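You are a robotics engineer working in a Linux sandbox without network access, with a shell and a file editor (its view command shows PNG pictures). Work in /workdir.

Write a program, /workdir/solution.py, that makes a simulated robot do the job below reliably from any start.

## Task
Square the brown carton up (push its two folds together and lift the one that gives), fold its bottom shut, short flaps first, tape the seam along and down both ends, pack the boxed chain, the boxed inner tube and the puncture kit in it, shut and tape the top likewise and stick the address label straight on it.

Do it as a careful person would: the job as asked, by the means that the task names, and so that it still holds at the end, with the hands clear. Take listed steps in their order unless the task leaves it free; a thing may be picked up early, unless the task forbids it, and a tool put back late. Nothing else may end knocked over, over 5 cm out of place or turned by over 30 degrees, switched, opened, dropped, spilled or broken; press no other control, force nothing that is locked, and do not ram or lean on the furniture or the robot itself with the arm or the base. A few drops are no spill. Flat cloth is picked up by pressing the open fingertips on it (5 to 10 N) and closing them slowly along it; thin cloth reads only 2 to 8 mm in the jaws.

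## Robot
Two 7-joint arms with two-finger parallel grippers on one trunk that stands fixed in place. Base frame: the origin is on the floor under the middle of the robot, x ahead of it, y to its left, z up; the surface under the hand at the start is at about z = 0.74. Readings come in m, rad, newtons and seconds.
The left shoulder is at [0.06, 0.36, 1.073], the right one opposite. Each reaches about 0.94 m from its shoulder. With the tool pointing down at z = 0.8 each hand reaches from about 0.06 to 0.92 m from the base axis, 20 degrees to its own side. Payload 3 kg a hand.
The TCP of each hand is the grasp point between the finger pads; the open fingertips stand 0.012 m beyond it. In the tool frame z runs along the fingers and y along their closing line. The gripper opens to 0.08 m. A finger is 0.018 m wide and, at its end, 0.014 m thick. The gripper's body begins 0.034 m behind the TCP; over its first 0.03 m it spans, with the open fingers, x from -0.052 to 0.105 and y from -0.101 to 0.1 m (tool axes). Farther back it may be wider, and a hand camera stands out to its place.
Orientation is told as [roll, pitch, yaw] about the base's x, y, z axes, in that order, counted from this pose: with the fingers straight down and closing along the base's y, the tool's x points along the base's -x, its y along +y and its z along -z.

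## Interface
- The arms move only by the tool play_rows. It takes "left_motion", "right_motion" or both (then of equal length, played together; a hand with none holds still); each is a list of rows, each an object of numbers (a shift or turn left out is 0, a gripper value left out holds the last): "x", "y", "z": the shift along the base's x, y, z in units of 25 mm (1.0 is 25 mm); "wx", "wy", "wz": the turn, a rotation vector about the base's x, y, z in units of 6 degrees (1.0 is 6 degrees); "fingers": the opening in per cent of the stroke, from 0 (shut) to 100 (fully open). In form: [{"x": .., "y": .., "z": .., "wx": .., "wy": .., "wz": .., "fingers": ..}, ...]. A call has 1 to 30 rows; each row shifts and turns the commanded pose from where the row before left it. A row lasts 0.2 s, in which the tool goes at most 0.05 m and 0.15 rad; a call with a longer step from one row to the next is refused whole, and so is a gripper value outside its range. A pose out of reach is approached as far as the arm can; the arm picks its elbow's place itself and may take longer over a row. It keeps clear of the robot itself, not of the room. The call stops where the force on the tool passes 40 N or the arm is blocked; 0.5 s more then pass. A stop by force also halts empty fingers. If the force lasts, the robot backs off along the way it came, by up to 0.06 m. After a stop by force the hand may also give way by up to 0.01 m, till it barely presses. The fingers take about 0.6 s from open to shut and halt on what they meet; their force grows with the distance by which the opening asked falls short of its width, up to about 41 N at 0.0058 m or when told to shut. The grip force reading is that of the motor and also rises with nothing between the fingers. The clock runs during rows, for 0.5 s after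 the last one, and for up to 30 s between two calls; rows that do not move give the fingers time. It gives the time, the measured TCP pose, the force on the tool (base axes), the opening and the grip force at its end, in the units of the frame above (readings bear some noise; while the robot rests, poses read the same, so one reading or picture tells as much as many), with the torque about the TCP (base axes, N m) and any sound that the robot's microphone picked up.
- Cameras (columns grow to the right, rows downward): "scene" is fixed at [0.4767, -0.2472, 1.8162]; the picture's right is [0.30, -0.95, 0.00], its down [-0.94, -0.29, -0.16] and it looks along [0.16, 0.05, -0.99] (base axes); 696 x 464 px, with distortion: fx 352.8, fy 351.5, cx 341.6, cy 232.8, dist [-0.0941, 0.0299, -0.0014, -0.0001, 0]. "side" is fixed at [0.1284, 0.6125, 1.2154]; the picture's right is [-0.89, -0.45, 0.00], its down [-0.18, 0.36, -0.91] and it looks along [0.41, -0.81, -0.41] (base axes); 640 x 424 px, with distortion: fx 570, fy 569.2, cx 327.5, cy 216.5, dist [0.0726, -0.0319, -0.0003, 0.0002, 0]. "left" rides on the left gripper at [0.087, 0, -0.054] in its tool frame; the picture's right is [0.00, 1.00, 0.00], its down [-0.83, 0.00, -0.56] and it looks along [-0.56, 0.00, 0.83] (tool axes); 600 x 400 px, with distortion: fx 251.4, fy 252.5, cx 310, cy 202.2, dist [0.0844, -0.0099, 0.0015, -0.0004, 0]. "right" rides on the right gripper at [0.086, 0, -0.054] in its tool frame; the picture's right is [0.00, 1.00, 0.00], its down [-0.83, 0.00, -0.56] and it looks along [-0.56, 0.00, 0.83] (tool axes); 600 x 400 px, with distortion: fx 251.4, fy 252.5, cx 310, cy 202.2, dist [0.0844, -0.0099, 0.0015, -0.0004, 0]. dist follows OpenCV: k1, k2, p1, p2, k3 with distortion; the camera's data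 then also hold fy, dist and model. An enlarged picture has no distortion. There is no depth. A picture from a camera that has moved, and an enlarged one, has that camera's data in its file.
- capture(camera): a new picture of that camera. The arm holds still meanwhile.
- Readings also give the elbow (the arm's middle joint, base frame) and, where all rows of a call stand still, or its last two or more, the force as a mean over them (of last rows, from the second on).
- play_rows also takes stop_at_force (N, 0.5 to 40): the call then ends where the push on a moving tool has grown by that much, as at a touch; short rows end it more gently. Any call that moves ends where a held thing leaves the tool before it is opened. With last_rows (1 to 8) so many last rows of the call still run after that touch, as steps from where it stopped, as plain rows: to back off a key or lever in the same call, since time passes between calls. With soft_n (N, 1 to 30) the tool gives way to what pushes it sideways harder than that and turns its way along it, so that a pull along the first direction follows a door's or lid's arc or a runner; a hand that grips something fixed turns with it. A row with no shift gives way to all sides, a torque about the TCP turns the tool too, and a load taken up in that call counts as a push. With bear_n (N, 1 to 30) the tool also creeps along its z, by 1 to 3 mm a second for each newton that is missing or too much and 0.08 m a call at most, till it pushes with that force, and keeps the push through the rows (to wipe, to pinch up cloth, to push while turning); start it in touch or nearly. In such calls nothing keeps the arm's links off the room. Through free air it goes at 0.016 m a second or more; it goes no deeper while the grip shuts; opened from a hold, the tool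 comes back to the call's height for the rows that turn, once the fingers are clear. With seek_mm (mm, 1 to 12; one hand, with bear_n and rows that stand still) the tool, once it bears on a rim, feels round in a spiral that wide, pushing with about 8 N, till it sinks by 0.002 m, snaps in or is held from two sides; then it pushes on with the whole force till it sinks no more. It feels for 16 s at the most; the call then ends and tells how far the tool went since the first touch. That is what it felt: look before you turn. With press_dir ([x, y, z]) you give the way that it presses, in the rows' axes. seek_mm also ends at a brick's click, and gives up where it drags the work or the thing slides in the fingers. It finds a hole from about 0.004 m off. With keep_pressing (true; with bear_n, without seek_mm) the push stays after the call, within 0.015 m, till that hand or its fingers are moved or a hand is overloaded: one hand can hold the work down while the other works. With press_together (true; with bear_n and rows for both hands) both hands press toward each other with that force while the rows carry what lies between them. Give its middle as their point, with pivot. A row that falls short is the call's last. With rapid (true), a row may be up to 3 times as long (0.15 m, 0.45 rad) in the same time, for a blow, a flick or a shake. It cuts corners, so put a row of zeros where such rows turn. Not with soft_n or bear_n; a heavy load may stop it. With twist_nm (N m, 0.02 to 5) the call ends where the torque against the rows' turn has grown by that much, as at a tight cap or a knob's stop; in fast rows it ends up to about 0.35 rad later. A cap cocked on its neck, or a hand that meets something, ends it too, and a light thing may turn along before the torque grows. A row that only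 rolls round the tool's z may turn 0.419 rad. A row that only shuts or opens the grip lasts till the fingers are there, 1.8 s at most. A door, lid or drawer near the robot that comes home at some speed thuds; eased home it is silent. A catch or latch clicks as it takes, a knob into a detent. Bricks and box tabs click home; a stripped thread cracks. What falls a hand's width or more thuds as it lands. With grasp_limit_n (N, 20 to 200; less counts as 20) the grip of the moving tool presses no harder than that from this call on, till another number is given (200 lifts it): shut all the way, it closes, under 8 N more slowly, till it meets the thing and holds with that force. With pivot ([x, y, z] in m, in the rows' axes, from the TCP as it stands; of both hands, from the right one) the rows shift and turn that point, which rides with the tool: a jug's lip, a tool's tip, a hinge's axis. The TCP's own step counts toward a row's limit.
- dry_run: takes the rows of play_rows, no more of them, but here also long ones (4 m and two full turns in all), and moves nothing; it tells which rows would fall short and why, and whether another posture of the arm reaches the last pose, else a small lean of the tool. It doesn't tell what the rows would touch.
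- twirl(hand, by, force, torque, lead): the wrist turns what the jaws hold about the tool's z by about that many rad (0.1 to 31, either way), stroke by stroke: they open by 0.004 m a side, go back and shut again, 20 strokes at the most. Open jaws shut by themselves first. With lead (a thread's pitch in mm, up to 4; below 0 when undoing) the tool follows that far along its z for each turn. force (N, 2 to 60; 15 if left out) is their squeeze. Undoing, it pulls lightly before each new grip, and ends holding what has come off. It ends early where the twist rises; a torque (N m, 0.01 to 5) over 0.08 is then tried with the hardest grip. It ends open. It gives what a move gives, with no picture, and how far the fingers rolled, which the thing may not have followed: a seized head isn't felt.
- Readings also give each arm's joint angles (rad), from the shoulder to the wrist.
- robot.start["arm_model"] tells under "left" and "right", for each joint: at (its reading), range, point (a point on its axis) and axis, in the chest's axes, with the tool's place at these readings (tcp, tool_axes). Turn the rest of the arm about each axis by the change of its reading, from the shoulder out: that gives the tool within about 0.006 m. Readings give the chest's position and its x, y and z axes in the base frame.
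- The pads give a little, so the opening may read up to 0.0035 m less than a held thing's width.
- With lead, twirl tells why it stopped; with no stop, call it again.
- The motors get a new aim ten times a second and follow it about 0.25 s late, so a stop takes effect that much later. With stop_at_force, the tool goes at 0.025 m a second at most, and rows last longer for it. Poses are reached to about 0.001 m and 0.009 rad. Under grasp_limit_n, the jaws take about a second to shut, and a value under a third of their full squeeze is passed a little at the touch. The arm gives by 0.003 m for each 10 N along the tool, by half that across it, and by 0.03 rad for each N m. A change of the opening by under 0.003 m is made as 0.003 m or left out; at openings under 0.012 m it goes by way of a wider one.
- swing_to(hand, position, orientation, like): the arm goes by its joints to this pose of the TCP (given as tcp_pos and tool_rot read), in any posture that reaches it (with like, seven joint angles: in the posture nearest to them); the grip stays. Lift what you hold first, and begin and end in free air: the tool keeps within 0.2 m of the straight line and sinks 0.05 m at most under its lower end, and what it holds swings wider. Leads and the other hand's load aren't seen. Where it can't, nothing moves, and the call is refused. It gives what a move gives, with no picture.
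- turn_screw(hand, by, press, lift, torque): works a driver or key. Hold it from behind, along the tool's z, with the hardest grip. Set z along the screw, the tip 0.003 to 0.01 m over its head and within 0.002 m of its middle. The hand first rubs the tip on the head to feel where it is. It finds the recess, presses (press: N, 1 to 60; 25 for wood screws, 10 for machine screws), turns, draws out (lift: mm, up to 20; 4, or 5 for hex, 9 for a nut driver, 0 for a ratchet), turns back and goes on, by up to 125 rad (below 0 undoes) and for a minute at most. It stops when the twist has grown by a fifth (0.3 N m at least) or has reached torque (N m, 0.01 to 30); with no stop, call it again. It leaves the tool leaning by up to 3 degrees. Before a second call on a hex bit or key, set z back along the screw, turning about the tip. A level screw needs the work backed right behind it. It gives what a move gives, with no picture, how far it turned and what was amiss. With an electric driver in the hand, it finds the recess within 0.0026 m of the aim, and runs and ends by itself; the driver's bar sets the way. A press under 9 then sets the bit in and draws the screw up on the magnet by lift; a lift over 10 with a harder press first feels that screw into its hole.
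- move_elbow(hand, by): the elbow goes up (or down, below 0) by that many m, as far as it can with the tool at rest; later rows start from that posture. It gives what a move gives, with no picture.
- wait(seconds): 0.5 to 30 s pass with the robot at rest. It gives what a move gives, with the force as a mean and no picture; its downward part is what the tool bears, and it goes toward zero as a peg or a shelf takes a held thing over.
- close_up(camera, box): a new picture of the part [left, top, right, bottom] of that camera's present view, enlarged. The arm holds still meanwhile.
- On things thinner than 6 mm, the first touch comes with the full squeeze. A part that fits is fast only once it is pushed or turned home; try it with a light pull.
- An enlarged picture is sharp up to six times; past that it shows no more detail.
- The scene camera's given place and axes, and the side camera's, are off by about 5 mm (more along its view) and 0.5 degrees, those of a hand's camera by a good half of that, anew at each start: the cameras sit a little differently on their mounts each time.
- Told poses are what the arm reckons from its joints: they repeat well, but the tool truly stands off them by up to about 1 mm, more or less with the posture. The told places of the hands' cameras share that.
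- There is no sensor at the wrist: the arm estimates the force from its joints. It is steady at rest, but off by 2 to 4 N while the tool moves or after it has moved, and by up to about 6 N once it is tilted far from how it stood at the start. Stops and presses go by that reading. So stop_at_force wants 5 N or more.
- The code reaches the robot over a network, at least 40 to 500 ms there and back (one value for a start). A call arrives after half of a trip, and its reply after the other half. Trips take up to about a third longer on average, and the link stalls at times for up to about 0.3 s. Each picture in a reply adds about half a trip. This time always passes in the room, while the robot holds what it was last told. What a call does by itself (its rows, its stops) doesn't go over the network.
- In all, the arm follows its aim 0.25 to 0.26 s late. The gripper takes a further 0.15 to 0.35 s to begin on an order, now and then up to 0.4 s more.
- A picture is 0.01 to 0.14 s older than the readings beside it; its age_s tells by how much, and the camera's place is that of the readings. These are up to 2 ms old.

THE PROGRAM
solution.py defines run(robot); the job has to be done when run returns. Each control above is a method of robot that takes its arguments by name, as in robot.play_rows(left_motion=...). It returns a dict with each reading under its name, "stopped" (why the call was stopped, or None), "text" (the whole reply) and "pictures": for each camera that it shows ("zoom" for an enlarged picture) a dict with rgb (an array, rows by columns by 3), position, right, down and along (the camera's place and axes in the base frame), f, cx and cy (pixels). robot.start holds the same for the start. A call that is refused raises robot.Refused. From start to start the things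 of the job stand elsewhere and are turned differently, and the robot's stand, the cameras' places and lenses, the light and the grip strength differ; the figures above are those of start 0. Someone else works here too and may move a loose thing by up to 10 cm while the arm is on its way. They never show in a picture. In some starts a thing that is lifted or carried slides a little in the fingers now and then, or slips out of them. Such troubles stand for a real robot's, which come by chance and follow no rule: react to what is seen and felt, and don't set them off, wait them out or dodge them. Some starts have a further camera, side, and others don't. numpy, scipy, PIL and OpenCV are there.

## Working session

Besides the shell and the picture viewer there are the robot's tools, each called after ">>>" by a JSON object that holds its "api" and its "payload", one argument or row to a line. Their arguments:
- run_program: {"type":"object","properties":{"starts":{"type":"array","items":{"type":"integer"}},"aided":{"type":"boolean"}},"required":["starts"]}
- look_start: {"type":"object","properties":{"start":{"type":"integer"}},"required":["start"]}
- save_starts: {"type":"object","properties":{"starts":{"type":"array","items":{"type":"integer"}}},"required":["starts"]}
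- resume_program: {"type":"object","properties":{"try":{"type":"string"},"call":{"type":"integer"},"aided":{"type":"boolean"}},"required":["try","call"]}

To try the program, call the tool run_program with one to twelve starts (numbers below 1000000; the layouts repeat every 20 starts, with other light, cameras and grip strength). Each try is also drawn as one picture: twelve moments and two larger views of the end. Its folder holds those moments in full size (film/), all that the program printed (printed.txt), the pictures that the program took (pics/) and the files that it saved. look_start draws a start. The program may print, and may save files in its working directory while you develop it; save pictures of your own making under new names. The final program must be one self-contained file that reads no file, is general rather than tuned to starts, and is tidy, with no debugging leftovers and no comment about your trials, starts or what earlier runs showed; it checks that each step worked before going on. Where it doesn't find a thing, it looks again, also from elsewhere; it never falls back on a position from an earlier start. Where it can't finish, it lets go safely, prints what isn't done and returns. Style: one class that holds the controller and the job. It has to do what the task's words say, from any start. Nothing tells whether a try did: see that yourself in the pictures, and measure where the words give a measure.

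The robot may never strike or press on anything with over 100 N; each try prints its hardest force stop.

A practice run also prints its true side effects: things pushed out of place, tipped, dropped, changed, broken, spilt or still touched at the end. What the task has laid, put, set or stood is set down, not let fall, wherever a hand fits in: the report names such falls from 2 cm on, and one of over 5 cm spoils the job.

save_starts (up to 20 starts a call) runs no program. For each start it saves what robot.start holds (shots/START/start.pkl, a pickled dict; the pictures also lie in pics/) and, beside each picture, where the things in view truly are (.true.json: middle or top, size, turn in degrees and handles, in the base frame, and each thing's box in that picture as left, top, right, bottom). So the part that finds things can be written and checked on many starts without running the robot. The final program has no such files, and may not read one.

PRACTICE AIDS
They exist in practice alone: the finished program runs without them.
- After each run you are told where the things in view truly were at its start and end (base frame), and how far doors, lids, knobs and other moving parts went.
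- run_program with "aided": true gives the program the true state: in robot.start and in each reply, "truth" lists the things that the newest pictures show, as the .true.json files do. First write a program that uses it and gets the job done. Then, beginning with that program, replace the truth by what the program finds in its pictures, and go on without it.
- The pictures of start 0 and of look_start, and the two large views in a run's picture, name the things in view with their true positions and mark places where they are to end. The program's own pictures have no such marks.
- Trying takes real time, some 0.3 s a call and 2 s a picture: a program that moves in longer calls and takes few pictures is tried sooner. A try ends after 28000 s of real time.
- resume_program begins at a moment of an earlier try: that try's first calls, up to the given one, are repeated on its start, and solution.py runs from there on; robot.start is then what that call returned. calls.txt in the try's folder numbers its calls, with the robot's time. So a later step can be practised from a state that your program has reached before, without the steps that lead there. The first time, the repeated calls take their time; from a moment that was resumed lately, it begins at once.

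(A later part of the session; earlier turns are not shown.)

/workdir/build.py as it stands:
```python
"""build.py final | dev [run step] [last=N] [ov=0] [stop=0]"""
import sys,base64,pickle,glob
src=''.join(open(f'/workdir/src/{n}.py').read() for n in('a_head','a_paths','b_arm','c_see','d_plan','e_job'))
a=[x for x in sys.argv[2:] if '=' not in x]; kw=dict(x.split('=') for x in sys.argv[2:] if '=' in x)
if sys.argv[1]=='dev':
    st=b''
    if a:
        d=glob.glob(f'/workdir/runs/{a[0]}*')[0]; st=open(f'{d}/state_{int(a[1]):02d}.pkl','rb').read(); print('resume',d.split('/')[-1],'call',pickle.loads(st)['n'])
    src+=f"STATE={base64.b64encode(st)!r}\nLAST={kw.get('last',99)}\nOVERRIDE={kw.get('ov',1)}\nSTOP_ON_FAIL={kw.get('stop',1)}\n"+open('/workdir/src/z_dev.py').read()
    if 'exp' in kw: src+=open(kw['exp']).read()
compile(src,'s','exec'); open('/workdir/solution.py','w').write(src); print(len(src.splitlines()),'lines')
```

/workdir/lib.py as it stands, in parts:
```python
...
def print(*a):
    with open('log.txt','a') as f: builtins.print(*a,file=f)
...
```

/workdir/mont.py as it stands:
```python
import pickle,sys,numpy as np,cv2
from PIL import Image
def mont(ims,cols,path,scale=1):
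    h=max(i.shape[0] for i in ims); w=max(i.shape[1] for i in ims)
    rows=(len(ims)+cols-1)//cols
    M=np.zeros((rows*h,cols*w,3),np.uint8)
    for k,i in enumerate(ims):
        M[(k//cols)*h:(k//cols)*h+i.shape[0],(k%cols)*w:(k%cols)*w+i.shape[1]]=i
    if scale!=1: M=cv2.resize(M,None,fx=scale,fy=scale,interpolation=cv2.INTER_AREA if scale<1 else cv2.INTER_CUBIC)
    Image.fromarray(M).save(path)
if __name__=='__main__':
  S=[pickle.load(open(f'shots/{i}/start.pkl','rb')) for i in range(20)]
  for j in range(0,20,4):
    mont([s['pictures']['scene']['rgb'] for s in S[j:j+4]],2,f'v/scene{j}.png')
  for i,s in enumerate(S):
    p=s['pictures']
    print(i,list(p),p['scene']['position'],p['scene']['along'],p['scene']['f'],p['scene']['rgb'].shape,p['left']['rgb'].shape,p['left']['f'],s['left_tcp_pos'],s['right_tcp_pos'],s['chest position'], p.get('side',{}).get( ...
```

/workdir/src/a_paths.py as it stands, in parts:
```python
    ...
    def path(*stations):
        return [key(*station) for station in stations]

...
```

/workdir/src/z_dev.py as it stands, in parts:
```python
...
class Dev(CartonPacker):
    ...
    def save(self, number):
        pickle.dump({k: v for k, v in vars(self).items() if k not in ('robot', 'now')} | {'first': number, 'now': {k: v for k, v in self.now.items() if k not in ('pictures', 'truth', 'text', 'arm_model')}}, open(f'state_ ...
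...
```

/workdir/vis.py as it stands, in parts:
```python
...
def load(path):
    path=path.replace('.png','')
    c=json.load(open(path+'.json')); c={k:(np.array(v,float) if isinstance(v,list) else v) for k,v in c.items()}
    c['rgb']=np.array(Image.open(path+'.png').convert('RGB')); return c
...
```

>>> {"api": "run_program", "payload": {
  "starts": [300,301,302,303,304,305,306,307,308,309],
  "aided": false
}}

```text
start 300: the program ran to its end; ended at 1094 s after 501 calls; force stops 0; side effects: none; picture: runs/082_start300/film.png
truly, at the start (base frame, m): brown carton middle [0.511, -0.184, 0.742], turned -100.0 degrees; boxed chain middle [0.505, 0.109, 0.757], turned -4.0 degrees; brown carton inside top [0.472, -0.177, 0.819], turned -100.0 degrees; boxed inner tube middle [0.51, 0.189, 0.766], turned -4.0 degrees; puncture kit middle [0.499, 0.03, 0.756], turned -4.0 degrees; address label middle [0.719, -0.411, 0.815], turned -76.0 degrees; brown carton back top flap middle [0.567, -0.346, 0.751], turned to 0.0 degrees (shut 90.0, open 0.0); brown carton back wall middle [0.484, -0.331, 0.751], turned to 178.0 degrees (shut 90.0, open 0.0); brown carton front top flap middle [0.594, -0.199, 0.742], turned to 0.0 degrees (shut 90.0, open 0.0); brown carton left top flap middle [0.596, -0.164, 0.749], turned to 0.0 degrees (shut 90.0, open 0.0); label feeder middle [0.744, -0.405, 0.777], turned -76.0 degrees; brown carton back bottom flap middle [0.402, -0.316, 0.751], turned to 0.0 degrees (shut 90.0, open 0.0); brown carton left wall middle [0.517, -0.149, 0.749], turned to 2.0 degrees (shut 90.0, open 0.0); brown carton right bottom flap middle [0.399, -0.352, 0.744], turned to -0.0 degrees (shut 90.0, open 0.0); brown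 carton front bottom flap middle [0.429, -0.169, 0.742], turned to 0.0 degrees (shut 90.0, open 0.0); brown carton left bottom flap middle [0.439, -0.135, 0.749], turned to 0.0 degrees (shut 90.0, open 0.0)
truly, at the end (base frame, m): brown carton middle [0.652, -0.151, 0.787], turned -22.0 degrees; boxed chain middle [0.567, -0.201, 0.76], turned 67.0 degrees; brown carton inside top [0.624, -0.223, 0.748], turned -22.0 degrees; boxed inner tube middle [0.629, -0.226, 0.766], turned -112.0 degrees; puncture kit middle [0.626, -0.224, 0.8], turned 67.0 degrees; address label middle [0.613, -0.258, 0.835], turned -112.0 degrees; red tape gun middle [0.461, -0.567, 0.769], turned -88.0 degrees; order tray middle [0.505, 0.109, 0.747], turned -94.0 degrees
truly, parts that move: brown carton back top flap turns from 90 (shut) to 0 (open) degrees: 0 at the start, -130.5 to 90.3 on the way, 90.2 at the end; brown carton back wall turns from 90 (shut) to 0 (open) degrees: 178 at the start, 45 to 178 on the way, 91.7 at the end; brown carton front top flap turns from 90 (shut) to 0 (open) degrees: 0 at the start, -132.1 to 90.3 on the way, 90.3 at the end; brown carton left top flap turns from 90 (shut) to 0 (open) degrees: 0 at the start, -0.2 to 130.4 on the way, 90 at the end; brown carton back bottom flap turns from 90 (shut) to 0 (open) degrees: 0 at the start, -1.9 to 90.3 on the way, 90 at the end; brown carton left wall turns from 90 (shut) to 0 (open) degrees: 2 at the start, 2 to 135 on the way, 88.3 at the end; brown carton right bottom flap turns from 90 (shut) to 0 (open) degrees: -0 at the start, -0 to 151.4 on the way, 89.7 at the end; brown carton front bottom flap turns from 90 (shut) to 0 (open) degrees: 0 at the start, 0 to 90.4 on the way, 90 at the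 end
The carton is packed, taped and labelled.

start 301: the program ran to its end; ended at 874 s after 369 calls; force stops 0; side effects: none; picture: runs/082_start301/film.png
truly, at the start (base frame, m): brown carton middle [0.696, -0.069, 0.742], turned -117.0 degrees; boxed chain middle [0.638, 0.223, 0.757], turned -4.0 degrees; brown carton inside top [0.661, -0.051, 0.818], turned -117.0 degrees; boxed inner tube middle [0.644, 0.302, 0.766], turned -4.0 degrees; puncture kit middle [0.632, 0.143, 0.756], turned -4.0 degrees; address label middle [0.829, -0.339, 0.815], turned -96.0 degrees; brown carton back bottom flap middle [0.552, -0.164, 0.751], turned to 0.0 degrees (shut 90.0, open 0.0); brown carton right bottom flap middle [0.54, -0.197, 0.744], turned to -0.0 degrees (shut 90.0, open 0.0); order tray middle [0.638, 0.223, 0.747], turned -94.0 degrees; brown carton back wall middle [0.627, -0.202, 0.751], turned to 178.0 degrees (shut 90.0, open 0.0); brown carton front bottom flap middle [0.621, -0.031, 0.742], turned to 0.0 degrees (shut 90.0, open 0.0); brown carton back top flap middle [0.701, -0.241, 0.751], turned to 0.0 degrees (shut 90.0, open 0.0); brown carton left bottom flap middle [0.641, -0.001, 0.748], turned to 0.0 degrees (shut 90.0, open 0.0); brown carton left wall middle [0.712, -0.038, 0.748], turned to 2.0 degrees (shut 90.0, open 0.0); brown carton front top flap middle [0.77, -0.108, 0.742], turned to 0.0 degrees (shut 90.0, open 0.0); brown carton left top flap middle [0.783, -0.075, 0.748], turned to 0.0 degrees (shut 90.0, open 0.0)
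truly, at the end (base frame, m): brown carton middle [0.656, -0.089, 0.787], turned -16.0 degrees; boxed chain middle [0.573, -0.145, 0.76], turned -107.0 degrees; brown carton inside top [0.635, -0.163, 0.748], turned -16.0 degrees; boxed inner tube middle [0.637, -0.163, 0.766], turned -107.0 degrees; puncture kit middle [0.641, -0.164, 0.8], turned -108.0 degrees; address label middle [0.624, -0.199, 0.835], turned -105.0 degrees; red tape gun middle [0.62, -0.502, 0.769], turned -106.0 degrees
truly, parts that move: brown carton back bottom flap turns from 90 (shut) to 0 (open) degrees: 0 at the start, -1.9 to 90.3 on the way, 90 at the end; brown carton right bottom flap turns from 90 (shut) to 0 (open) degrees: -0 at the start, -0 to 147.3 on the way, 89.7 at the end; brown carton back wall turns from 90 (shut) to 0 (open) degrees: 178 at the start, 45 to 178 on the way, 91.3 at the end; brown carton front bottom flap turns from 90 (shut) to 0 (open) degrees: 0 at the start, 0 to 90.3 on the way, 90 at the end; brown carton back top flap turns from 90 (shut) to 0 (open) degrees: 0 at the start, -131.3 to 90.3 on the way, 90.2 at the end; brown carton left bottom flap turns from 90 (shut) to 0 (open) degrees: 0 at the start, 0 to 149.8 on the way, 89.7 at the end; brown carton left wall turns from 90 (shut) to 0 (open) degrees: 2 at the start, 2 to 135 on the way, 88.7 at the end; brown carton front top flap turns from 90 (shut) to 0 (open) degrees: 0 at the start, -131.9 to 90.3 on the way, 90.3 at the end
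The carton is packed, taped and labelled.

start 302: the program ran to its end; ended at 992 s after 388 calls; force stops 1, the hardest at 40 N; side effects: none; picture: runs/082_start302/film.png
truly, at the start (base frame, m): brown carton middle [0.521, -0.076, 0.742], turned -94.0 degrees; boxed chain middle [0.548, 0.21, 0.757], turned 1.0 degrees; brown carton inside top [0.482, -0.073, 0.818], turned -94.0 degrees; boxed inner tube middle [0.546, 0.29, 0.766], turned 1.0 degrees; puncture kit middle [0.55, 0.13, 0.756], turned 1.0 degrees; address label middle [0.744, -0.35, 0.815], turned -66.0 degrees; order tray middle [0.548, 0.21, 0.747], turned -89.0 degrees; brown carton back top flap middle [0.594, -0.231, 0.751], turned to 0.0 degrees (shut 90.0, open 0.0); brown carton back wall middle [0.511, -0.225, 0.751], turned to 178.0 degrees (shut 90.0, open 0.0); label feeder middle [0.768, -0.339, 0.777], turned -66.0 degrees; brown carton left wall middle [0.524, -0.041, 0.748], turned to 2.0 degrees (shut 90.0, open 0.0); brown carton left bottom flap middle [0.444, -0.035, 0.748], turned to 0.0 degrees (shut 90.0, open 0.0); brown carton left top flap middle [0.604, -0.046, 0.748], turned to 0.0 degrees (shut 90.0, open 0.0); brown carton right bottom flap middle [0.428, -0.254, 0.744], turned to -0.0 degrees (shut 90.0, open 0.0); brown carton back bottom flap middle [0.427, -0.219, 0.751], turned to 0.0 degrees (shut 90.0, open 0.0); brown carton front bottom flap middle [0.438, -0.07, 0.742], turned to 0.0 degrees (shut 90.0, open 0.0)
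truly, at the end (base frame, m): brown carton middle [0.641, -0.091, 0.787], turned -17.0 degrees; boxed chain middle [0.561, -0.146, 0.76], turned -108.0 degrees; brown carton inside top [0.619, -0.164, 0.748], turned -17.0 degrees; boxed inner tube middle [0.623, -0.166, 0.766], turned -108.0 degrees; puncture kit middle [0.623, -0.163, 0.8], turned 71.0 degrees; address label middle [0.608, -0.199, 0.835], turned -108.0 degrees; red tape gun middle [0.54, -0.527, 0.769], turned -71.0 degrees; order tray middle [0.548, 0.21, 0.747], turned -89.0 degrees
truly, parts that move: brown carton back top flap turns from 90 (shut) to 0 (open) degrees: 0 at the start, -131.2 to 90.3 on the way, 90.2 at the end; brown carton back wall turns from 90 (shut) to 0 (open) degrees: 178 at the start, 45 to 178 on the way, 91.7 at the end; brown carton left wall turns from 90 (shut) to 0 (open) degrees: 2 at the start, 2 to 135 on the way, 88.3 at the end; brown carton left bottom flap turns from 90 (shut) to 0 (open) degrees: 0 at the start, 0 to 149.9 on the way, 89.7 at the end; brown carton left top flap turns from 90 (shut) to 0 (open) degrees: 0 at the start, 0 to 128.3 on the way, 90 at the end; brown carton right bottom flap turns from 90 (shut) to 0 (open) degrees: -0 at the start, -0 to 149.9 on the way, 89.7 at the end; brown carton back bottom flap turns from 90 (shut) to 0 (open) degrees: 0 at the start, -1.9 to 90.3 on the way, 90 at the end; brown carton front bottom flap turns from 90 (shut) to 0 (open) degrees: 0 at the start, 0 to 90.3 on the way, 90 at the end
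The carton is packed, taped and labelled.

start 303: the program ran to its end; ended at 890 s after 385 calls; force stops 0; side effects: none; picture: runs/082_start303/film.png
truly, at the start (base frame, m): brown carton middle [0.578, -0.07, 0.742], turned -63.0 degrees; boxed chain middle [0.609, 0.219, 0.757], turned -3.0 degrees; brown carton inside top [0.543, -0.088, 0.819], turned -63.0 degrees; boxed inner tube middle [0.614, 0.299, 0.766], turned -3.0 degrees; puncture kit middle [0.604, 0.14, 0.756], turned -3.0 degrees; address label middle [0.807, -0.313, 0.815], turned -96.0 degrees; brown carton back bottom flap middle [0.573, -0.242, 0.751], turned to 0.3 degrees (shut 90.0, open 0.0); brown carton right bottom flap middle [0.592, -0.271, 0.744], turned to -0.0 degrees (shut 90.0, open 0.0); brown carton back wall middle [0.647, -0.203, 0.751], turned to 178.0 degrees (shut 90.0, open 0.0); brown carton front bottom flap middle [0.504, -0.108, 0.742], turned to 0.0 degrees (shut 90.0, open 0.0); brown carton right wall middle [0.663, -0.234, 0.744], turned to 2.0 degrees (shut 90.0, open 0.0); brown carton left bottom flap middle [0.491, -0.075, 0.749], turned to 0.0 degrees (shut 90.0, open 0.0); order tray middle [0.609, 0.219, 0.747], turned -93.0 degrees; brown carton left wall middle [0.562, -0.039, 0.749], turned to 2.0 degrees (shut 90.0, open 0.0); brown carton back top flap middle [0.721, -0.164, 0.751], turned to 0.0 degrees (shut 90.0, open 0.0); brown carton right top flap middle [0.734, -0.197, 0.744], turned to -0.0 degrees (shut 90.0, open 0.0)
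truly, at the end (base frame, m): brown carton middle [0.602, -0.068, 0.787], turned -11.0 degrees; boxed chain middle [0.525, -0.134, 0.76], turned -101.0 degrees; brown carton inside top [0.587, -0.144, 0.748], turned -11.0 degrees; boxed inner tube middle [0.59, -0.142, 0.766], turned -102.0 degrees; puncture kit middle [0.593, -0.145, 0.8], turned -102.0 degrees; address label middle [0.579, -0.18, 0.835], turned -99.0 degrees; red tape gun middle [0.609, -0.501, 0.769], turned -92.0 degrees; order tray middle [0.609, 0.219, 0.747], turned -93.0 degrees
truly, parts that move: brown carton back bottom flap turns from 90 (shut) to 0 (open) degrees: 0.3 at the start, -1.9 to 90.3 on the way, 90 at the end; brown carton right bottom flap turns from 90 (shut) to 0 (open) degrees: -0 at the start, -0 to 150.8 on the way, 89.7 at the end; brown carton back wall turns from 90 (shut) to 0 (open) degrees: 178 at the start, 45.6 to 178 on the way, 91.7 at the end; brown carton front bottom flap turns from 90 (shut) to 0 (open) degrees: 0 at the start, 0 to 90.3 on the way, 90 at the end; brown carton right wall turns from 90 (shut) to 0 (open) degrees: 2 at the start, 2 to 134.4 on the way, 88.3 at the end; brown carton left bottom flap turns from 90 (shut) to 0 (open) degrees: 0 at the start, 0 to 149 on the way, 89.7 at the end; brown carton left wall turns from 90 (shut) to 0 (open) degrees: 2 at the start, 2 to 134.4 on the way, 88.3 at the end; brown carton back top flap turns from 90 (shut) to 0 (open) degrees: 0 at the start, -130.2 to 90.3 on the way, 90.2 at the end
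The carton is packed, taped and labelled.

start 304: the program ran to its end; ended at 903 s after 372 calls; force stops 0; side effects: none; picture: runs/082_start304/film.png
truly, at the start (base frame, m): brown carton middle [0.554, -0.121, 0.742], turned -102.0 degrees; boxed chain middle [0.528, 0.162, 0.757], turned -2.0 degrees; brown carton inside top [0.515, -0.113, 0.819], turned -102.0 degrees; boxed inner tube middle [0.53, 0.242, 0.766], turned -2.0 degrees; puncture kit middle [0.525, 0.082, 0.756], turned -2.0 degrees; address label middle [0.757, -0.345, 0.815], turned -91.0 degrees; brown carton back wall middle [0.522, -0.267, 0.751], turned to 178.0 degrees (shut 90.0, open 0.0); brown carton back top flap middle [0.603, -0.285, 0.751], turned to 0.0 degrees (shut 90.0, open 0.0); brown carton back bottom flap middle [0.44, -0.249, 0.751], turned to 0.0 degrees (shut 90.0, open 0.0); brown carton right bottom flap middle [0.436, -0.284, 0.744], turned to 0.0 degrees (shut 90.0, open 0.0); order tray middle [0.528, 0.162, 0.747], turned -92.0 degrees; brown carton front top flap middle [0.636, -0.139, 0.742], turned to 0.0 degrees (shut 90.0, open 0.0); brown carton front bottom flap middle [0.472, -0.103, 0.742], turned to 0.0 degrees (shut 90.0, open 0.0); brown carton left wall middle [0.561, -0.087, 0.749], turned to 2.0 degrees (shut 90.0, open 0.0); red tape gun middle [0.557, -0.533, 0.769], turned -85.0 degrees; brown carton left top flap middle [0.639, -0.104, 0.749], turned to 0.0 degrees (shut 90.0, open 0.0)
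truly, at the end (base frame, m): brown carton middle [0.644, -0.029, 0.787], turned -4.0 degrees; boxed chain middle [0.578, -0.105, 0.76], turned 85.0 degrees; brown carton inside top [0.639, -0.106, 0.748], turned -4.0 degrees; boxed inner tube middle [0.644, -0.106, 0.766], turned -95.0 degrees; puncture kit middle [0.645, -0.106, 0.8], turned 85.0 degrees; address label middle [0.636, -0.143, 0.835], turned -94.0 degrees; red tape gun middle [0.556, -0.535, 0.769], turned -86.0 degrees; order tray middle [0.528, 0.162, 0.747], turned -92.0 degrees
truly, parts that move: brown carton back wall turns from 90 (shut) to 0 (open) degrees: 178 at the start, 45 to 178 on the way, 91.7 at the end; brown carton back top flap turns from 90 (shut) to 0 (open) degrees: 0 at the start, -130.2 to 90.3 on the way, 90.2 at the end; brown carton back bottom flap turns from 90 (shut) to 0 (open) degrees: 0 at the start, -1.9 to 90.3 on the way, 90 at the end; brown carton right bottom flap turns from 90 (shut) to 0 (open) degrees: 0 at the start, 0 to 149.7 on the way, 89.7 at the end; brown carton front top flap turns from 90 (shut) to 0 (open) degrees: 0 at the start, -131.8 to 90.3 on the way, 90.3 at the end; brown carton front bottom flap turns from 90 (shut) to 0 (open) degrees: 0 at the start, 0 to 90.3 on the way, 90 at the end; brown carton left wall turns from 90 (shut) to 0 (open) degrees: 2 at the start, 2 to 135 on the way, 88.3 at the end; brown carton left top flap turns from 90 (shut) to 0 (open) degrees: 0 at the start, 0 to 128.1 on the way, 90 at the end
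The carton is packed, taped and labelled.

start 305: the program ran to its end; ended at 887 s after 366 calls; force stops 0; side effects: none; picture: runs/082_start305/film.png
truly, at the start (base frame, m): brown carton middle [0.452, -0.154, 0.742], turned -108.0 degrees; boxed chain middle [0.447, 0.174, 0.757], turned 6.0 degrees; brown carton inside top [0.414, -0.142, 0.818], turned -108.0 degrees; boxed inner tube middle [0.439, 0.253, 0.766], turned 6.0 degrees; puncture kit middle [0.455, 0.094, 0.756], turned 6.0 degrees; address label middle [0.68, -0.368, 0.815], turned -79.0 degrees; label feeder middle [0.705, -0.363, 0.777], turned -79.0 degrees; brown carton back top flap middle [0.486, -0.323, 0.751], turned to 0.0 degrees (shut 90.0, open 0.0); brown carton back wall middle [0.406, -0.297, 0.751], turned to 178.0 degrees (shut 90.0, open 0.0); order tray middle [0.447, 0.174, 0.747], turned -84.0 degrees; brown carton front top flap middle [0.532, -0.18, 0.742], turned to 0.0 degrees (shut 90.0, open 0.0); folded orange t-shirt middle [0.71, 0.257, 0.771], turned -89.0 degrees; brown carton left top flap middle [0.539, -0.145, 0.748], turned to 0.0 degrees (shut 90.0, open 0.0); folded orange t-shirt middle [0.718, 0.262, 0.75], turned -91.0 degrees; brown carton back bottom flap middle [0.326, -0.272, 0.751], turned to 0.0 degrees (shut 90.0, open 0.0); brown carton right bottom flap middle [0.319, -0.306, 0.744], turned to -0.0 degrees (shut 90.0, open 0.0)
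truly, at the end (base frame, m): brown carton middle [0.635, -0.074, 0.787], turned -29.0 degrees; boxed chain middle [0.542, -0.111, 0.76], turned 60.0 degrees; brown carton inside top [0.598, -0.141, 0.748], turned -29.0 degrees; boxed inner tube middle [0.6, -0.145, 0.766], turned -120.0 degrees; puncture kit middle [0.596, -0.14, 0.8], turned -120.0 degrees; address label middle [0.576, -0.171, 0.835], turned -119.0 degrees; red tape gun middle [0.407, -0.57, 0.769], turned -87.0 degrees; order tray middle [0.447, 0.174, 0.747], turned -84.0 degrees
truly, parts that move: brown carton back top flap turns from 90 (shut) to 0 (open) degrees: 0 at the start, -130.3 to 90.3 on the way, 90.2 at the end; brown carton back wall turns from 90 (shut) to 0 (open) degrees: 178 at the start, 45 to 178 on the way, 91.8 at the end; brown carton front top flap turns from 90 (shut) to 0 (open) degrees: 0 at the start, -133.1 to 90.3 on the way, 90.3 at the end; brown carton left top flap turns from 90 (shut) to 0 (open) degrees: 0 at the start, -0.4 to 126.1 on the way, 90 at the end; brown carton back bottom flap turns from 90 (shut) to 0 (open) degrees: 0 at the start, -1.9 to 90.3 on the way, 90 at the end; brown carton right bottom flap turns from 90 (shut) to 0 (open) degrees: -0 at the start, -0 to 151 on the way, 89.7 at the end; brown carton right top flap turns from 90 (shut) to 0 (open) degrees: -0 at the start, -0.4 to 133.3 on the way, 90 at the end; brown carton right wall turns from 90 (shut) to 0 (open) degrees: 2 at the start, 2 to 135 on the way, 88.2 at the end
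The carton is packed, taped and labelled.

start 306: the program ran to its end; ended at 918 s after 394 calls; force stops 0; side effects: none; picture: runs/082_start306/film.png
truly, at the start (base frame, m): brown carton middle [0.645, -0.108, 0.742], turned -98.0 degrees; boxed chain middle [0.648, 0.16, 0.757], turned -4.0 degrees; brown carton inside top [0.606, -0.103, 0.818], turned -98.0 degrees; boxed inner tube middle [0.653, 0.24, 0.766], turned -4.0 degrees; puncture kit middle [0.642, 0.08, 0.756], turned -4.0 degrees; address label middle [0.837, -0.34, 0.815], turned -96.0 degrees; brown carton right bottom flap middle [0.54, -0.28, 0.744], turned to -0.0 degrees (shut 90.0, open 0.0); brown carton back bottom flap middle [0.541, -0.245, 0.751], turned to 0.0 degrees (shut 90.0, open 0.0); brown carton back wall middle [0.624, -0.257, 0.751], turned to 178.0 degrees (shut 90.0, open 0.0); brown carton right wall middle [0.619, -0.292, 0.744], turned to 2.0 degrees (shut 90.0, open 0.0); order tray middle [0.648, 0.16, 0.747], turned -94.0 degrees; brown carton right top flap middle [0.698, -0.303, 0.744], turned to -0.0 degrees (shut 90.0, open 0.0); brown carton back top flap middle [0.707, -0.269, 0.751], turned to 0.0 degrees (shut 90.0, open 0.0); red tape gun middle [0.646, -0.531, 0.769], turned -86.0 degrees; brown carton front bottom flap middle [0.562, -0.097, 0.742], turned to 0.0 degrees (shut 90.0, open 0.0); brown carton left bottom flap middle [0.571, -0.062, 0.748], turned to 0.0 degrees (shut 90.0, open 0.0)
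truly, at the end (base frame, m): brown carton middle [0.618, -0.032, 0.787], turned -7.0 degrees; boxed chain middle [0.542, -0.1, 0.76], turned -98.0 degrees; brown carton inside top [0.608, -0.108, 0.748], turned -7.0 degrees; boxed inner tube middle [0.61, -0.107, 0.766], turned -98.0 degrees; puncture kit middle [0.613, -0.108, 0.8], turned -98.0 degrees; address label middle [0.599, -0.141, 0.835], turned -97.0 degrees; red tape gun middle [0.647, -0.538, 0.769], turned -87.0 degrees
truly, parts that move: brown carton right bottom flap turns from 90 (shut) to 0 (open) degrees: -0 at the start, -0 to 150.5 on the way, 89.7 at the end; brown carton back bottom flap turns from 90 (shut) to 0 (open) degrees: 0 at the start, -1.9 to 90.3 on the way, 90 at the end; brown carton back wall turns from 90 (shut) to 0 (open) degrees: 178 at the start, 45 to 178 on the way, 91.7 at the end; brown carton right wall turns from 90 (shut) to 0 (open) degrees: 2 at the start, 2 to 135 on the way, 88.3 at the end; brown carton right top flap turns from 90 (shut) to 0 (open) degrees: -0 at the start, -0 to 133.4 on the way, 89.9 at the end; brown carton back top flap turns from 90 (shut) to 0 (open) degrees: 0 at the start, -131 to 90.2 on the way, 89.9 at the end; brown carton front bottom flap turns from 90 (shut) to 0 (open) degrees: 0 at the start, 0 to 90.3 on the way, 90 at the end; brown carton left bottom flap turns from 90 (shut) to 0 (open) degrees: 0 at the start, 0 to 147.2 on the way, 89.7 at the end
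The carton is packed, taped and labelled.

start 307: the program ran to its end; ended at 940 s after 423 calls; force stops 0; side effects: none; picture: runs/082_start307/film.png
truly, at the start (base frame, m): brown carton middle [0.705, -0.182, 0.742], turned -96.0 degrees; boxed chain middle [0.637, 0.103, 0.757], turned 2.0 degrees; brown carton inside top [0.665, -0.178, 0.818], turned -96.0 degrees; boxed inner tube middle [0.634, 0.183, 0.766], turned 2.0 degrees; puncture kit middle [0.639, 0.023, 0.756], turned 2.0 degrees; address label middle [0.856, -0.407, 0.815], turned -91.0 degrees; brown carton back bottom flap middle [0.606, -0.322, 0.751], turned to 0.0 degrees (shut 90.0, open 0.0); brown carton right bottom flap middle [0.606, -0.358, 0.744], turned to -0.0 degrees (shut 90.0, open 0.0); brown carton front bottom flap middle [0.621, -0.173, 0.742], turned to 0.0 degrees (shut 90.0, open 0.0); brown carton back wall middle [0.689, -0.331, 0.751], turned to 178.0 degrees (shut 90.0, open 0.0); brown carton left bottom flap middle [0.629, -0.139, 0.748], turned to 0.0 degrees (shut 90.0, open 0.0); brown carton left wall middle [0.709, -0.147, 0.748], turned to 2.0 degrees (shut 90.0, open 0.0); order tray middle [0.637, 0.103, 0.747], turned -88.0 degrees; brown carton back top flap middle [0.773, -0.34, 0.751], turned to 0.0 degrees (shut 90.0, open 0.0); brown carton front top flap middle [0.788, -0.19, 0.742], turned to 0.0 degrees (shut 90.0, open 0.0); brown carton left top flap middle [0.788, -0.155, 0.748], turned to 0.0 degrees (shut 90.0, open 0.0)
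truly, at the end (base frame, m): brown carton middle [0.625, -0.085, 0.787], turned -4.0 degrees; boxed chain middle [0.56, -0.157, 0.76], turned -95.0 degrees; brown carton inside top [0.619, -0.162, 0.748], turned -4.0 degrees; boxed inner tube middle [0.627, -0.164, 0.766], turned -96.0 degrees; puncture kit middle [0.626, -0.164, 0.8], turned 85.0 degrees; address label middle [0.618, -0.199, 0.835], turned -93.0 degrees; red tape gun middle [0.632, -0.597, 0.769], turned -79.0 degrees
truly, parts that move: brown carton back bottom flap turns from 90 (shut) to 0 (open) degrees: 0 at the start, -1.9 to 90.3 on the way, 90 at the end; brown carton right bottom flap turns from 90 (shut) to 0 (open) degrees: -0 at the start, -0 to 150.7 on the way, 89.7 at the end; brown carton front bottom flap turns from 90 (shut) to 0 (open) degrees: 0 at the start, 0 to 90.3 on the way, 90 at the end; brown carton back wall turns from 90 (shut) to 0 (open) degrees: 178 at the start, 45 to 178 on the way, 91.6 at the end; brown carton left bottom flap turns from 90 (shut) to 0 (open) degrees: 0 at the start, 0 to 149.4 on the way, 89.7 at the end; brown carton left wall turns from 90 (shut) to 0 (open) degrees: 2 at the start, 2 to 135 on the way, 88.4 at the end; brown carton back top flap turns from 90 (shut) to 0 (open) degrees: 0 at the start, -129.1 to 90.3 on the way, 90.1 at the end; brown carton front top flap turns from 90 (shut) to 0 (open) degrees: 0 at the start, -132.5 to 90.3 on the way, 90.3 at the end
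The carton is packed, taped and labelled.

start 308: the program ran to its end; ended at 910 s after 344 calls; force stops 0; side effects: none; picture: runs/082_start308/film.png
truly, at the start (base frame, m): brown carton middle [0.529, -0.005, 0.742], turned -89.0 degrees; boxed chain middle [0.534, 0.283, 0.757], turned -4.0 degrees; brown carton inside top [0.489, -0.006, 0.818], turned -89.0 degrees; boxed inner tube middle [0.539, 0.362, 0.766], turned -4.0 degrees; puncture kit middle [0.529, 0.203, 0.756], turned -4.0 degrees; address label middle [0.744, -0.236, 0.815], turned -99.0 degrees; brown carton back top flap middle [0.615, -0.153, 0.751], turned to 0.0 degrees (shut 90.0, open 0.0); brown carton right top flap middle [0.612, -0.189, 0.744], turned to -0.0 degrees (shut 90.0, open 0.0); label feeder middle [0.77, -0.24, 0.777], turned -99.0 degrees; brown carton back wall middle [0.532, -0.155, 0.751], turned to 178.0 degrees (shut 90.0, open 0.0); brown carton right wall middle [0.532, -0.19, 0.744], turned to 2.0 degrees (shut 90.0, open 0.0); order tray middle [0.534, 0.283, 0.747], turned -94.0 degrees; brown carton front top flap middle [0.613, -0.003, 0.742], turned to 0.0 degrees (shut 90.0, open 0.0); brown carton left top flap middle [0.608, 0.032, 0.748], turned to 0.0 degrees (shut 90.0, open 0.0); brown carton back bottom flap middle [0.448, -0.157, 0.751], turned to 0.0 degrees (shut 90.0, open 0.0); brown carton left wall middle [0.528, 0.03, 0.748], turned to 2.0 degrees (shut 90.0, open 0.0)
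truly, at the end (base frame, m): brown carton middle [0.679, 0.044, 0.787], turned -25.0 degrees; boxed chain middle [0.593, -0.001, 0.76], turned -116.0 degrees; brown carton inside top [0.647, -0.025, 0.748], turned -25.0 degrees; boxed inner tube middle [0.654, -0.026, 0.766], turned -116.0 degrees; puncture kit middle [0.653, -0.024, 0.8], turned -116.0 degrees; address label middle [0.631, -0.055, 0.835], turned -115.0 degrees; red tape gun middle [0.505, -0.473, 0.769], turned -93.0 degrees; order tray middle [0.534, 0.283, 0.747], turned -94.0 degrees
truly, parts that move: brown carton back top flap turns from 90 (shut) to 0 (open) degrees: 0 at the start, -131.9 to 90.3 on the way, 90.2 at the end; brown carton right top flap turns from 90 (shut) to 0 (open) degrees: -0 at the start, -0 to 131.3 on the way, 90 at the end; brown carton back wall turns from 90 (shut) to 0 (open) degrees: 178 at the start, 45 to 178 on the way, 91.6 at the end; brown carton right wall turns from 90 (shut) to 0 (open) degrees: 2 at the start, 2 to 135 on the way, 88.4 at the end; brown carton front top flap turns from 90 (shut) to 0 (open) degrees: 0 at the start, -130.4 to 90.3 on the way, 90.3 at the end; brown carton left top flap turns from 90 (shut) to 0 (open) degrees: 0 at the start, 0 to 128.8 on the way, 90 at the end; brown carton back bottom flap turns from 90 (shut) to 0 (open) degrees: 0 at the start, -1.9 to 90.3 on the way, 90 at the end; brown carton left wall turns from 90 (shut) to 0 (open) degrees: 2 at the start, 2 to 135 on the way, 88.4 at the end
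The carton is packed, taped and labelled.

start 309: the program ran to its end; ended at 865 s after 378 calls; force stops 0; side effects: none; picture: runs/082_start309/film.png
truly, at the start (base frame, m): brown carton middle [0.471, -0.064, 0.742], turned -90.0 degrees; boxed chain middle [0.463, 0.204, 0.757], turned 2.0 degrees; brown carton inside top [0.431, -0.064, 0.818], turned -90.0 degrees; boxed inner tube middle [0.461, 0.284, 0.766], turned 2.0 degrees; puncture kit middle [0.466, 0.124, 0.756], turned 2.0 degrees; address label middle [0.669, -0.331, 0.815], turned -116.0 degrees; label feeder middle [0.693, -0.343, 0.777], turned -116.0 degrees; brown carton back top flap middle [0.554, -0.214, 0.751], turned to 0.0 degrees (shut 90.0, open 0.0); brown carton right top flap middle [0.55, -0.249, 0.744], turned to -0.0 degrees (shut 90.0, open 0.0); brown carton back wall middle [0.47, -0.214, 0.751], turned to 178.0 degrees (shut 90.0, open 0.0); brown carton right wall middle [0.47, -0.249, 0.744], turned to 2.0 degrees (shut 90.0, open 0.0); order tray middle [0.463, 0.204, 0.747], turned -88.0 degrees; brown carton front top flap middle [0.555, -0.064, 0.742], turned to 0.0 degrees (shut 90.0, open 0.0); brown carton right bottom flap middle [0.39, -0.248, 0.744], turned to -0.0 degrees (shut 90.0, open 0.0); brown carton back bottom flap middle [0.386, -0.213, 0.751], turned to 0.0 degrees (shut 90.0, open 0.0); brown carton left top flap middle [0.551, -0.029, 0.748], turned to 0.0 degrees (shut 90.0, open 0.0)
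truly, at the end (base frame, m): brown carton middle [0.626, -0.06, 0.787], turned -26.0 degrees; boxed chain middle [0.534, -0.099, 0.76], turned -117.0 degrees; brown carton inside top [0.593, -0.129, 0.748], turned -26.0 degrees; boxed inner tube middle [0.596, -0.13, 0.766], turned -117.0 degrees; puncture kit middle [0.598, -0.128, 0.8], turned -117.0 degrees; address label middle [0.577, -0.162, 0.835], turned -117.0 degrees; red tape gun middle [0.404, -0.52, 0.769], turned -98.0 degrees; order tray middle [0.463, 0.204, 0.747], turned -88.0 degrees
truly, parts that move: brown carton back top flap turns from 90 (shut) to 0 (open) degrees: 0 at the start, -131.3 to 90.3 on the way, 90.2 at the end; brown carton right top flap turns from 90 (shut) to 0 (open) degrees: -0 at the start, -0.2 to 130.6 on the way, 90 at the end; brown carton back wall turns from 90 (shut) to 0 (open) degrees: 178 at the start, 45 to 178 on the way, 91.3 at the end; brown carton right wall turns from 90 (shut) to 0 (open) degrees: 2 at the start, 2 to 135 on the way, 88.7 at the end; brown carton front top flap turns from 90 (shut) to 0 (open) degrees: 0 at the start, -131.2 to 90.3 on the way, 90.3 at the end; brown carton right bottom flap turns from 90 (shut) to 0 (open) degrees: -0 at the start, -0 to 150.5 on the way, 89.7 at the end; brown carton back bottom flap turns from 90 (shut) to 0 (open) degrees: 0 at the start, -1.9 to 90.3 on the way, 90 at the end; brown carton left top flap turns from 90 (shut) to 0 (open) degrees: 0 at the start, 0 to 131.7 on the way, 90 at the end
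The carton is packed, taped and labelled.
```

```bash
cd /workdir; cp solution.py /tmp/final_082.py; ls runs/082_start302 runs/082_start302/film | head -40; ls runs/082_start302/pics | tail -12; grep -n -i "stop" runs/082_start302/calls.txt | grep -v "stop_at_force\b" | head; sed -n 1,3p runs/082_start302/calls.txt | cut -c1-250; cat m.py
```

```text
runs/082_start302:
calls.txt
film
film.png
pics
printed.txt
solution.py

runs/082_start302/film:
00_0s.png
01_49s.png
02_86s.png
03_118s.png
04_151s.png
05_231s.png
06_294s.png
07_413s.png
08_521s.png
09_658s.png
10_915s.png
11_992s.png
408_right.json
408_right.png
411_right.json
411_right.png
425_left.json
425_left.png
426_right.json
426_right.png
434_left.json
434_left.png
435_right.json
435_right.png
1 2.4 s play_rows
2 3.7 s play_rows
3 4.0 s capture
import sys,numpy as np
from PIL import Image
from mont import mont
# usage: m.py out cols scale files...
out,cols,scale=sys.argv[1],int(sys.argv[2]),float(sys.argv[3])
mont([np.array(Image.open(f).convert('RGB')) for f in sys.argv[4:]],cols,out,scale)
```

View /workdir/runs/082_start302/film.png

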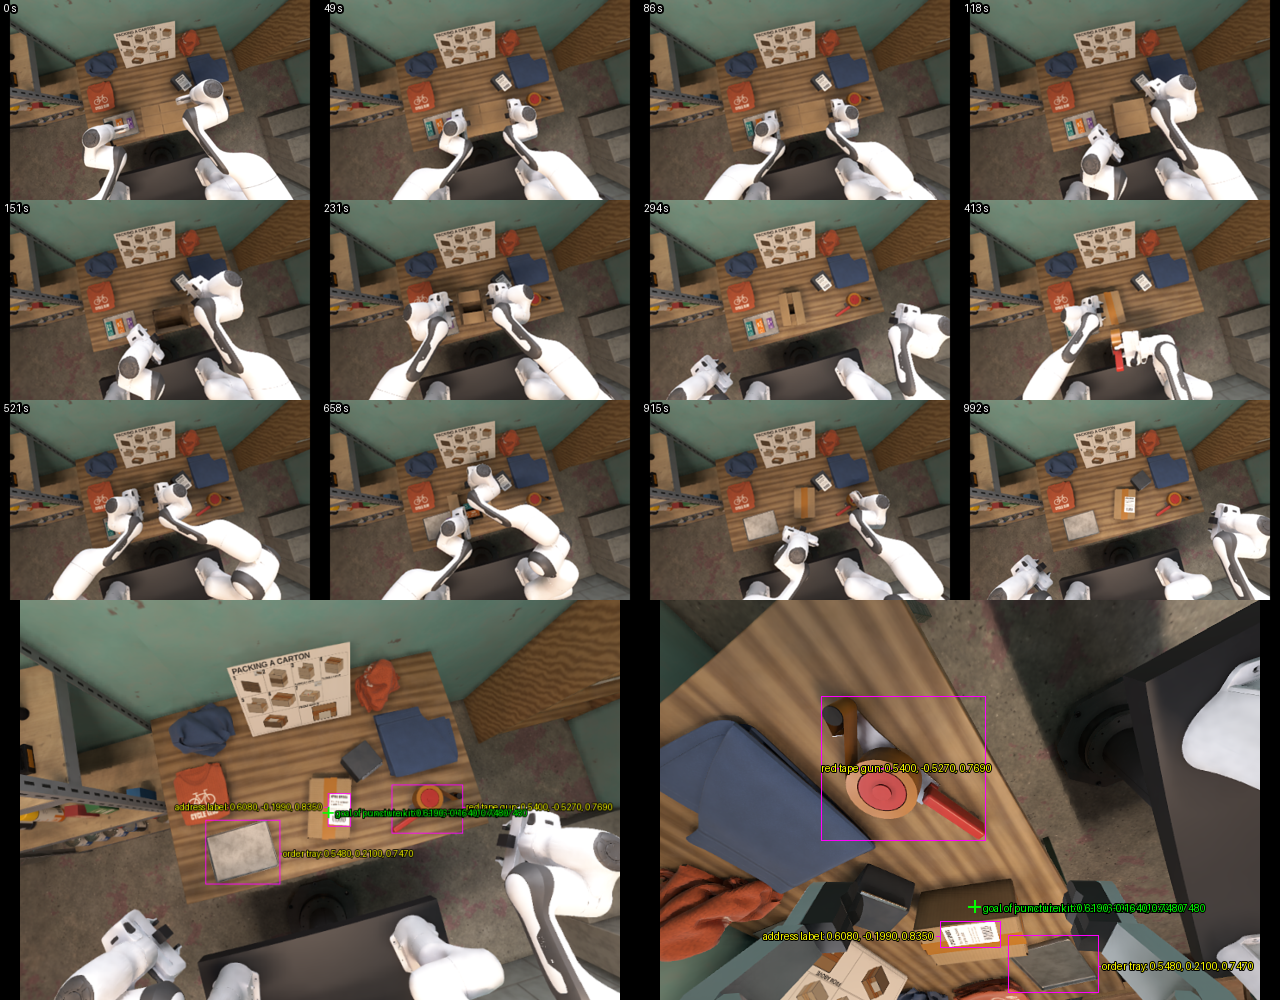

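```bash
cd /workdir && cat > fin.py <<'E'
import sys,glob,json,os,numpy as np
from PIL import Image,ImageDraw
# fin.py run : last left/right pictures of each start
run=sys.argv[1]; tiles=[]
for d in sorted(glob.glob(f'runs/{run}_*')):
    for h in ('left','right'):
        f=sorted(glob.glob(f'{d}/pics/*_{h}.png'))[-1]
        im=Image.open(f).convert('RGB').crop((190,90,430,290)).resize((312,260),Image.LANCZOS)
        ImageDraw.Draw(im).text((3,3),d.split('start')[1]+h[0],fill=(255,255,0)); tiles.append(im)
W=4; H=(len(tiles)+W-1)//W
o=Image.new('RGB',(312*W,260*H))
for i,t in enumerate(tiles): o.paste(t,(312*(i%W),260*(i//W)))
o.save(sys.argv[2])
E
python3 fin.py 082 v/a.png; for s in 301 302; do awk '{printf "%s:%s%s ", $1,int($2),($4=="play_rows"?"":substr($4,1,2))}' runs/082_start$s/calls.txt | tail -c 1500; echo; done; awk 'NF>4' runs/082_start302/calls.txt | head
```

```text
192:468ca 193:470 194:471ca 195:473 196:475 197:477 198:481 199:482 200:484 201:486 202:487 203:489 204:491 205:493 206:495 207:497 208:498 209:500 210:501 211:506 212:507 213:508ca 214:508ca 215:513 216:515 217:515 218:516ca 219:518 220:518ca 221:521 222:523 223:524 224:529 225:531 226:533 227:535 228:536 229:538 230:541 231:542 232:542ca 233:543ca 234:558 235:560 236:562 237:564 238:565 239:568 240:569 241:570 242:573 243:574 244:574ca 245:574ca 246:580 247:581 248:582 249:582ca 250:585 251:585ca 252:588 253:590 254:591 255:596 256:597 257:599 258:600 259:602 260:603 261:607 262:608 263:608ca 264:608ca 265:612 266:613 267:618 268:627wa 269:630 270:632 271:633 272:634ca 273:634ca 274:639 275:640 276:647 277:648 278:651 279:657 280:658 281:668wa 282:670 283:673 284:675 285:675ca 286:675ca 287:686 288:688 289:691 290:697 291:698 292:699 293:699ca 294:701 295:702ca 296:704 297:706 298:707 299:712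 300:714 301:715mo 302:715ca 303:717 304:718 305:722 306:725 307:725ca 308:727 309:730 310:732 311:737 312:738 313:744 314:747 315:750 316:754 317:755 318:757 319:760 320:763 321:766 322:768 323:769 324:771 325:773 326:774 327:780 328:782 329:783 330:785sw 331:786 332:786ca 333:786ca 334:791 335:792 336:792ca 337:792ca 338:800 339:800 340:802 341:802ca 342:807 343:809 344:809ca 345:813sw 346:815 347:818 348:819 349:823 350:826 351:831 352:833 353:835 354:838 355:841sw 356:844 357:845 358:846ca 359:846ca 360:851 361:853 362:860 363:861 364:864 365:866 366:866ca 367:866ca 368:872 369:873 
211:554 212:554ca 213:556 214:557ca 215:560 216:562 217:563 218:568 219:570 220:572 221:574 222:576 223:577 224:580 225:582 226:584 227:586 228:588 229:590 230:591 231:596 232:598 233:598ca 234:598ca 235:604 236:606 237:607 238:607ca 239:610 240:610ca 241:613 242:615 243:617 244:621 245:623 246:625 247:627 248:629 249:630 250:634 251:636 252:636ca 253:636ca 254:658 255:659 256:662 257:664 258:665 259:668 260:669 261:672 262:675 263:676 264:676ca 265:677ca 266:683 267:684 268:685 269:685ca 270:688 271:688ca 272:691 273:694 274:695 275:699 276:701 277:703 278:704 279:706 280:708 281:711 282:713 283:713ca 284:714ca 285:718 286:720 287:724 288:734wa 289:736 290:739 291:740 292:741ca 293:741ca 294:747 295:748 296:755 297:756 298:760 299:766 300:767 301:777wa 302:779 303:783 304:784 305:784ca 306:785ca 307:792 308:793 309:796 310:801 311:802 312:805sw 313:807 314:808 315:808ca 316:811 317:811ca 318:814 319:816 320:818 321:824 322:825 323:825ca 324:827 325:829 326:832 327:835 328:835ca 329:837 330:841 331:843 332:848 333:849 334:855 335:859 336:862 337:865 338:867 339:869 340:871 341:875 342:880 343:882 344:883 345:885 346:887 347:888 348:895 349:896 350:899sw 351:900 352:900ca 353:901ca 354:905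 355:906 356:907ca 357:907ca 358:913 359:915 360:915ca 361:919 362:921 363:921ca 364:926sw 365:928 366:931 367:933 368:937 369:940 370:945 371:947 372:950 373:952 374:956sw 375:959 376:961 377:962ca 378:962ca 379:968 380:969 381:976 382:978 383:982 384:983 385:983ca 386:984ca 387:989 388:991 
```

View /workdir/v/a.png

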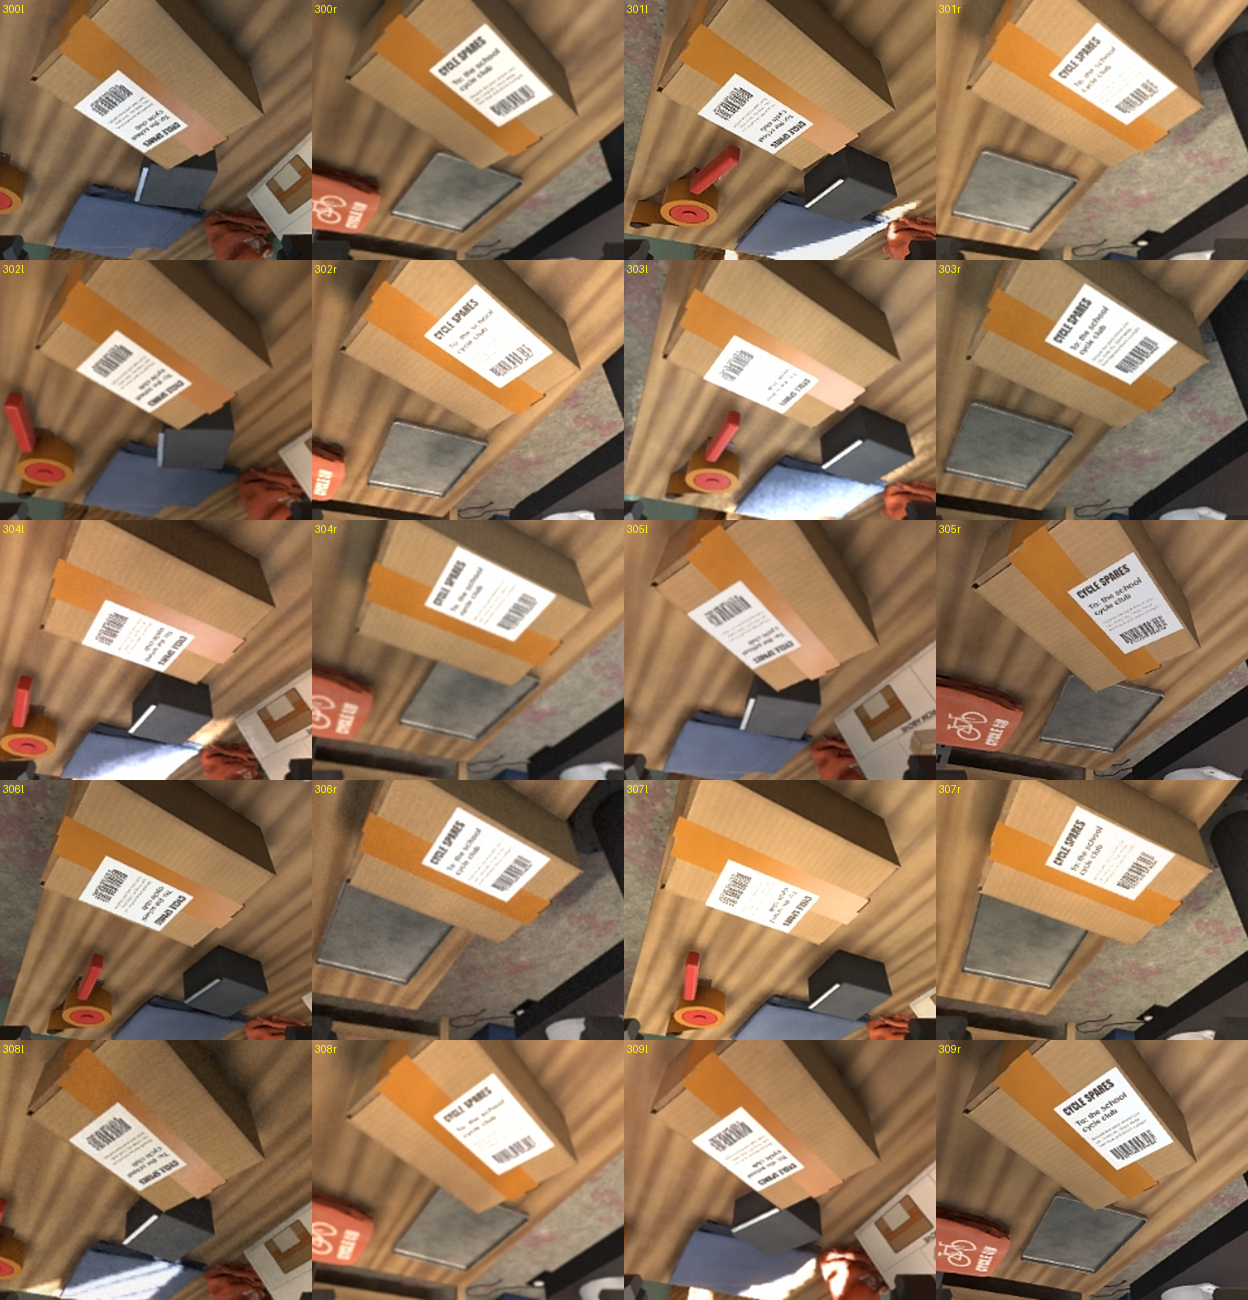

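```bash
cd /workdir && cat > ends.py <<'E'
import sys,glob,json,os,numpy as np,math
from PIL import Image,ImageDraw
run=sys.argv[1]; rows=[]
for d in sorted(glob.glob(f'runs/{run}_*')):
    tiles=[]
    for f in sorted(glob.glob(f'{d}/pics/*_left.json')+glob.glob(f'{d}/pics/*_right.json')):
        j=json.load(open(f)); a=np.array(j.get('along') or j.get('forward')); h='left' if 'left' in f else 'right'
        b=math.degrees(math.atan2(a[1],a[0])); p=math.degrees(math.asin(-a[2]))
        B,P=(-35,50.7) if h=='left' else (125,46.7)
        if abs(b-B)<5 and abs(p-P)<3:
            im=Image.open(f[:-4]+'png').convert('RGB').crop((220,130,400,290)).resize((157,140),Image.LANCZOS)
            ImageDraw.Draw(im).text((3,3),d.split('start')[1]+' '+os.path.basename(f)[:5],fill=(255,255,0)); tiles.append(im)
    print(d,len(tiles)); rows+= (tiles[:2]+tiles[-2:])
W=8; H=(len(rows)+W-1)//W
o=Image.new('RGB',(157*W,140*H))
for i,t in enumerate(rows): o.paste(t,(157*(i%W),140*(i//W)))
o.save(sys.argv[2])
E
python3 ends.py 082 v/a.png; python3 build.py dev ov=0 stop=0
```

```text
runs/082_start300 0
runs/082_start301 0
runs/082_start302 0
runs/082_start303 0
runs/082_start304 0
runs/082_start305 0
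runs/082_start306 0
runs/082_start307 0
runs/082_start308 0
runs/082_start309 0
1903 linesTraceback (most recent call last):
    fh = fp.fileno()
         ^^^^^^^^^
AttributeError: '_idat' object has no attribute 'fileno'

During handling of the above exception, another exception occurred:

Traceback (most recent call last):
  File "/workdir/ends.py", line 17, in <module>
    o.save(sys.argv[2])
    ~~~~~~^^^^^^^^^^^^^
ValueError: cannot write empty image
```

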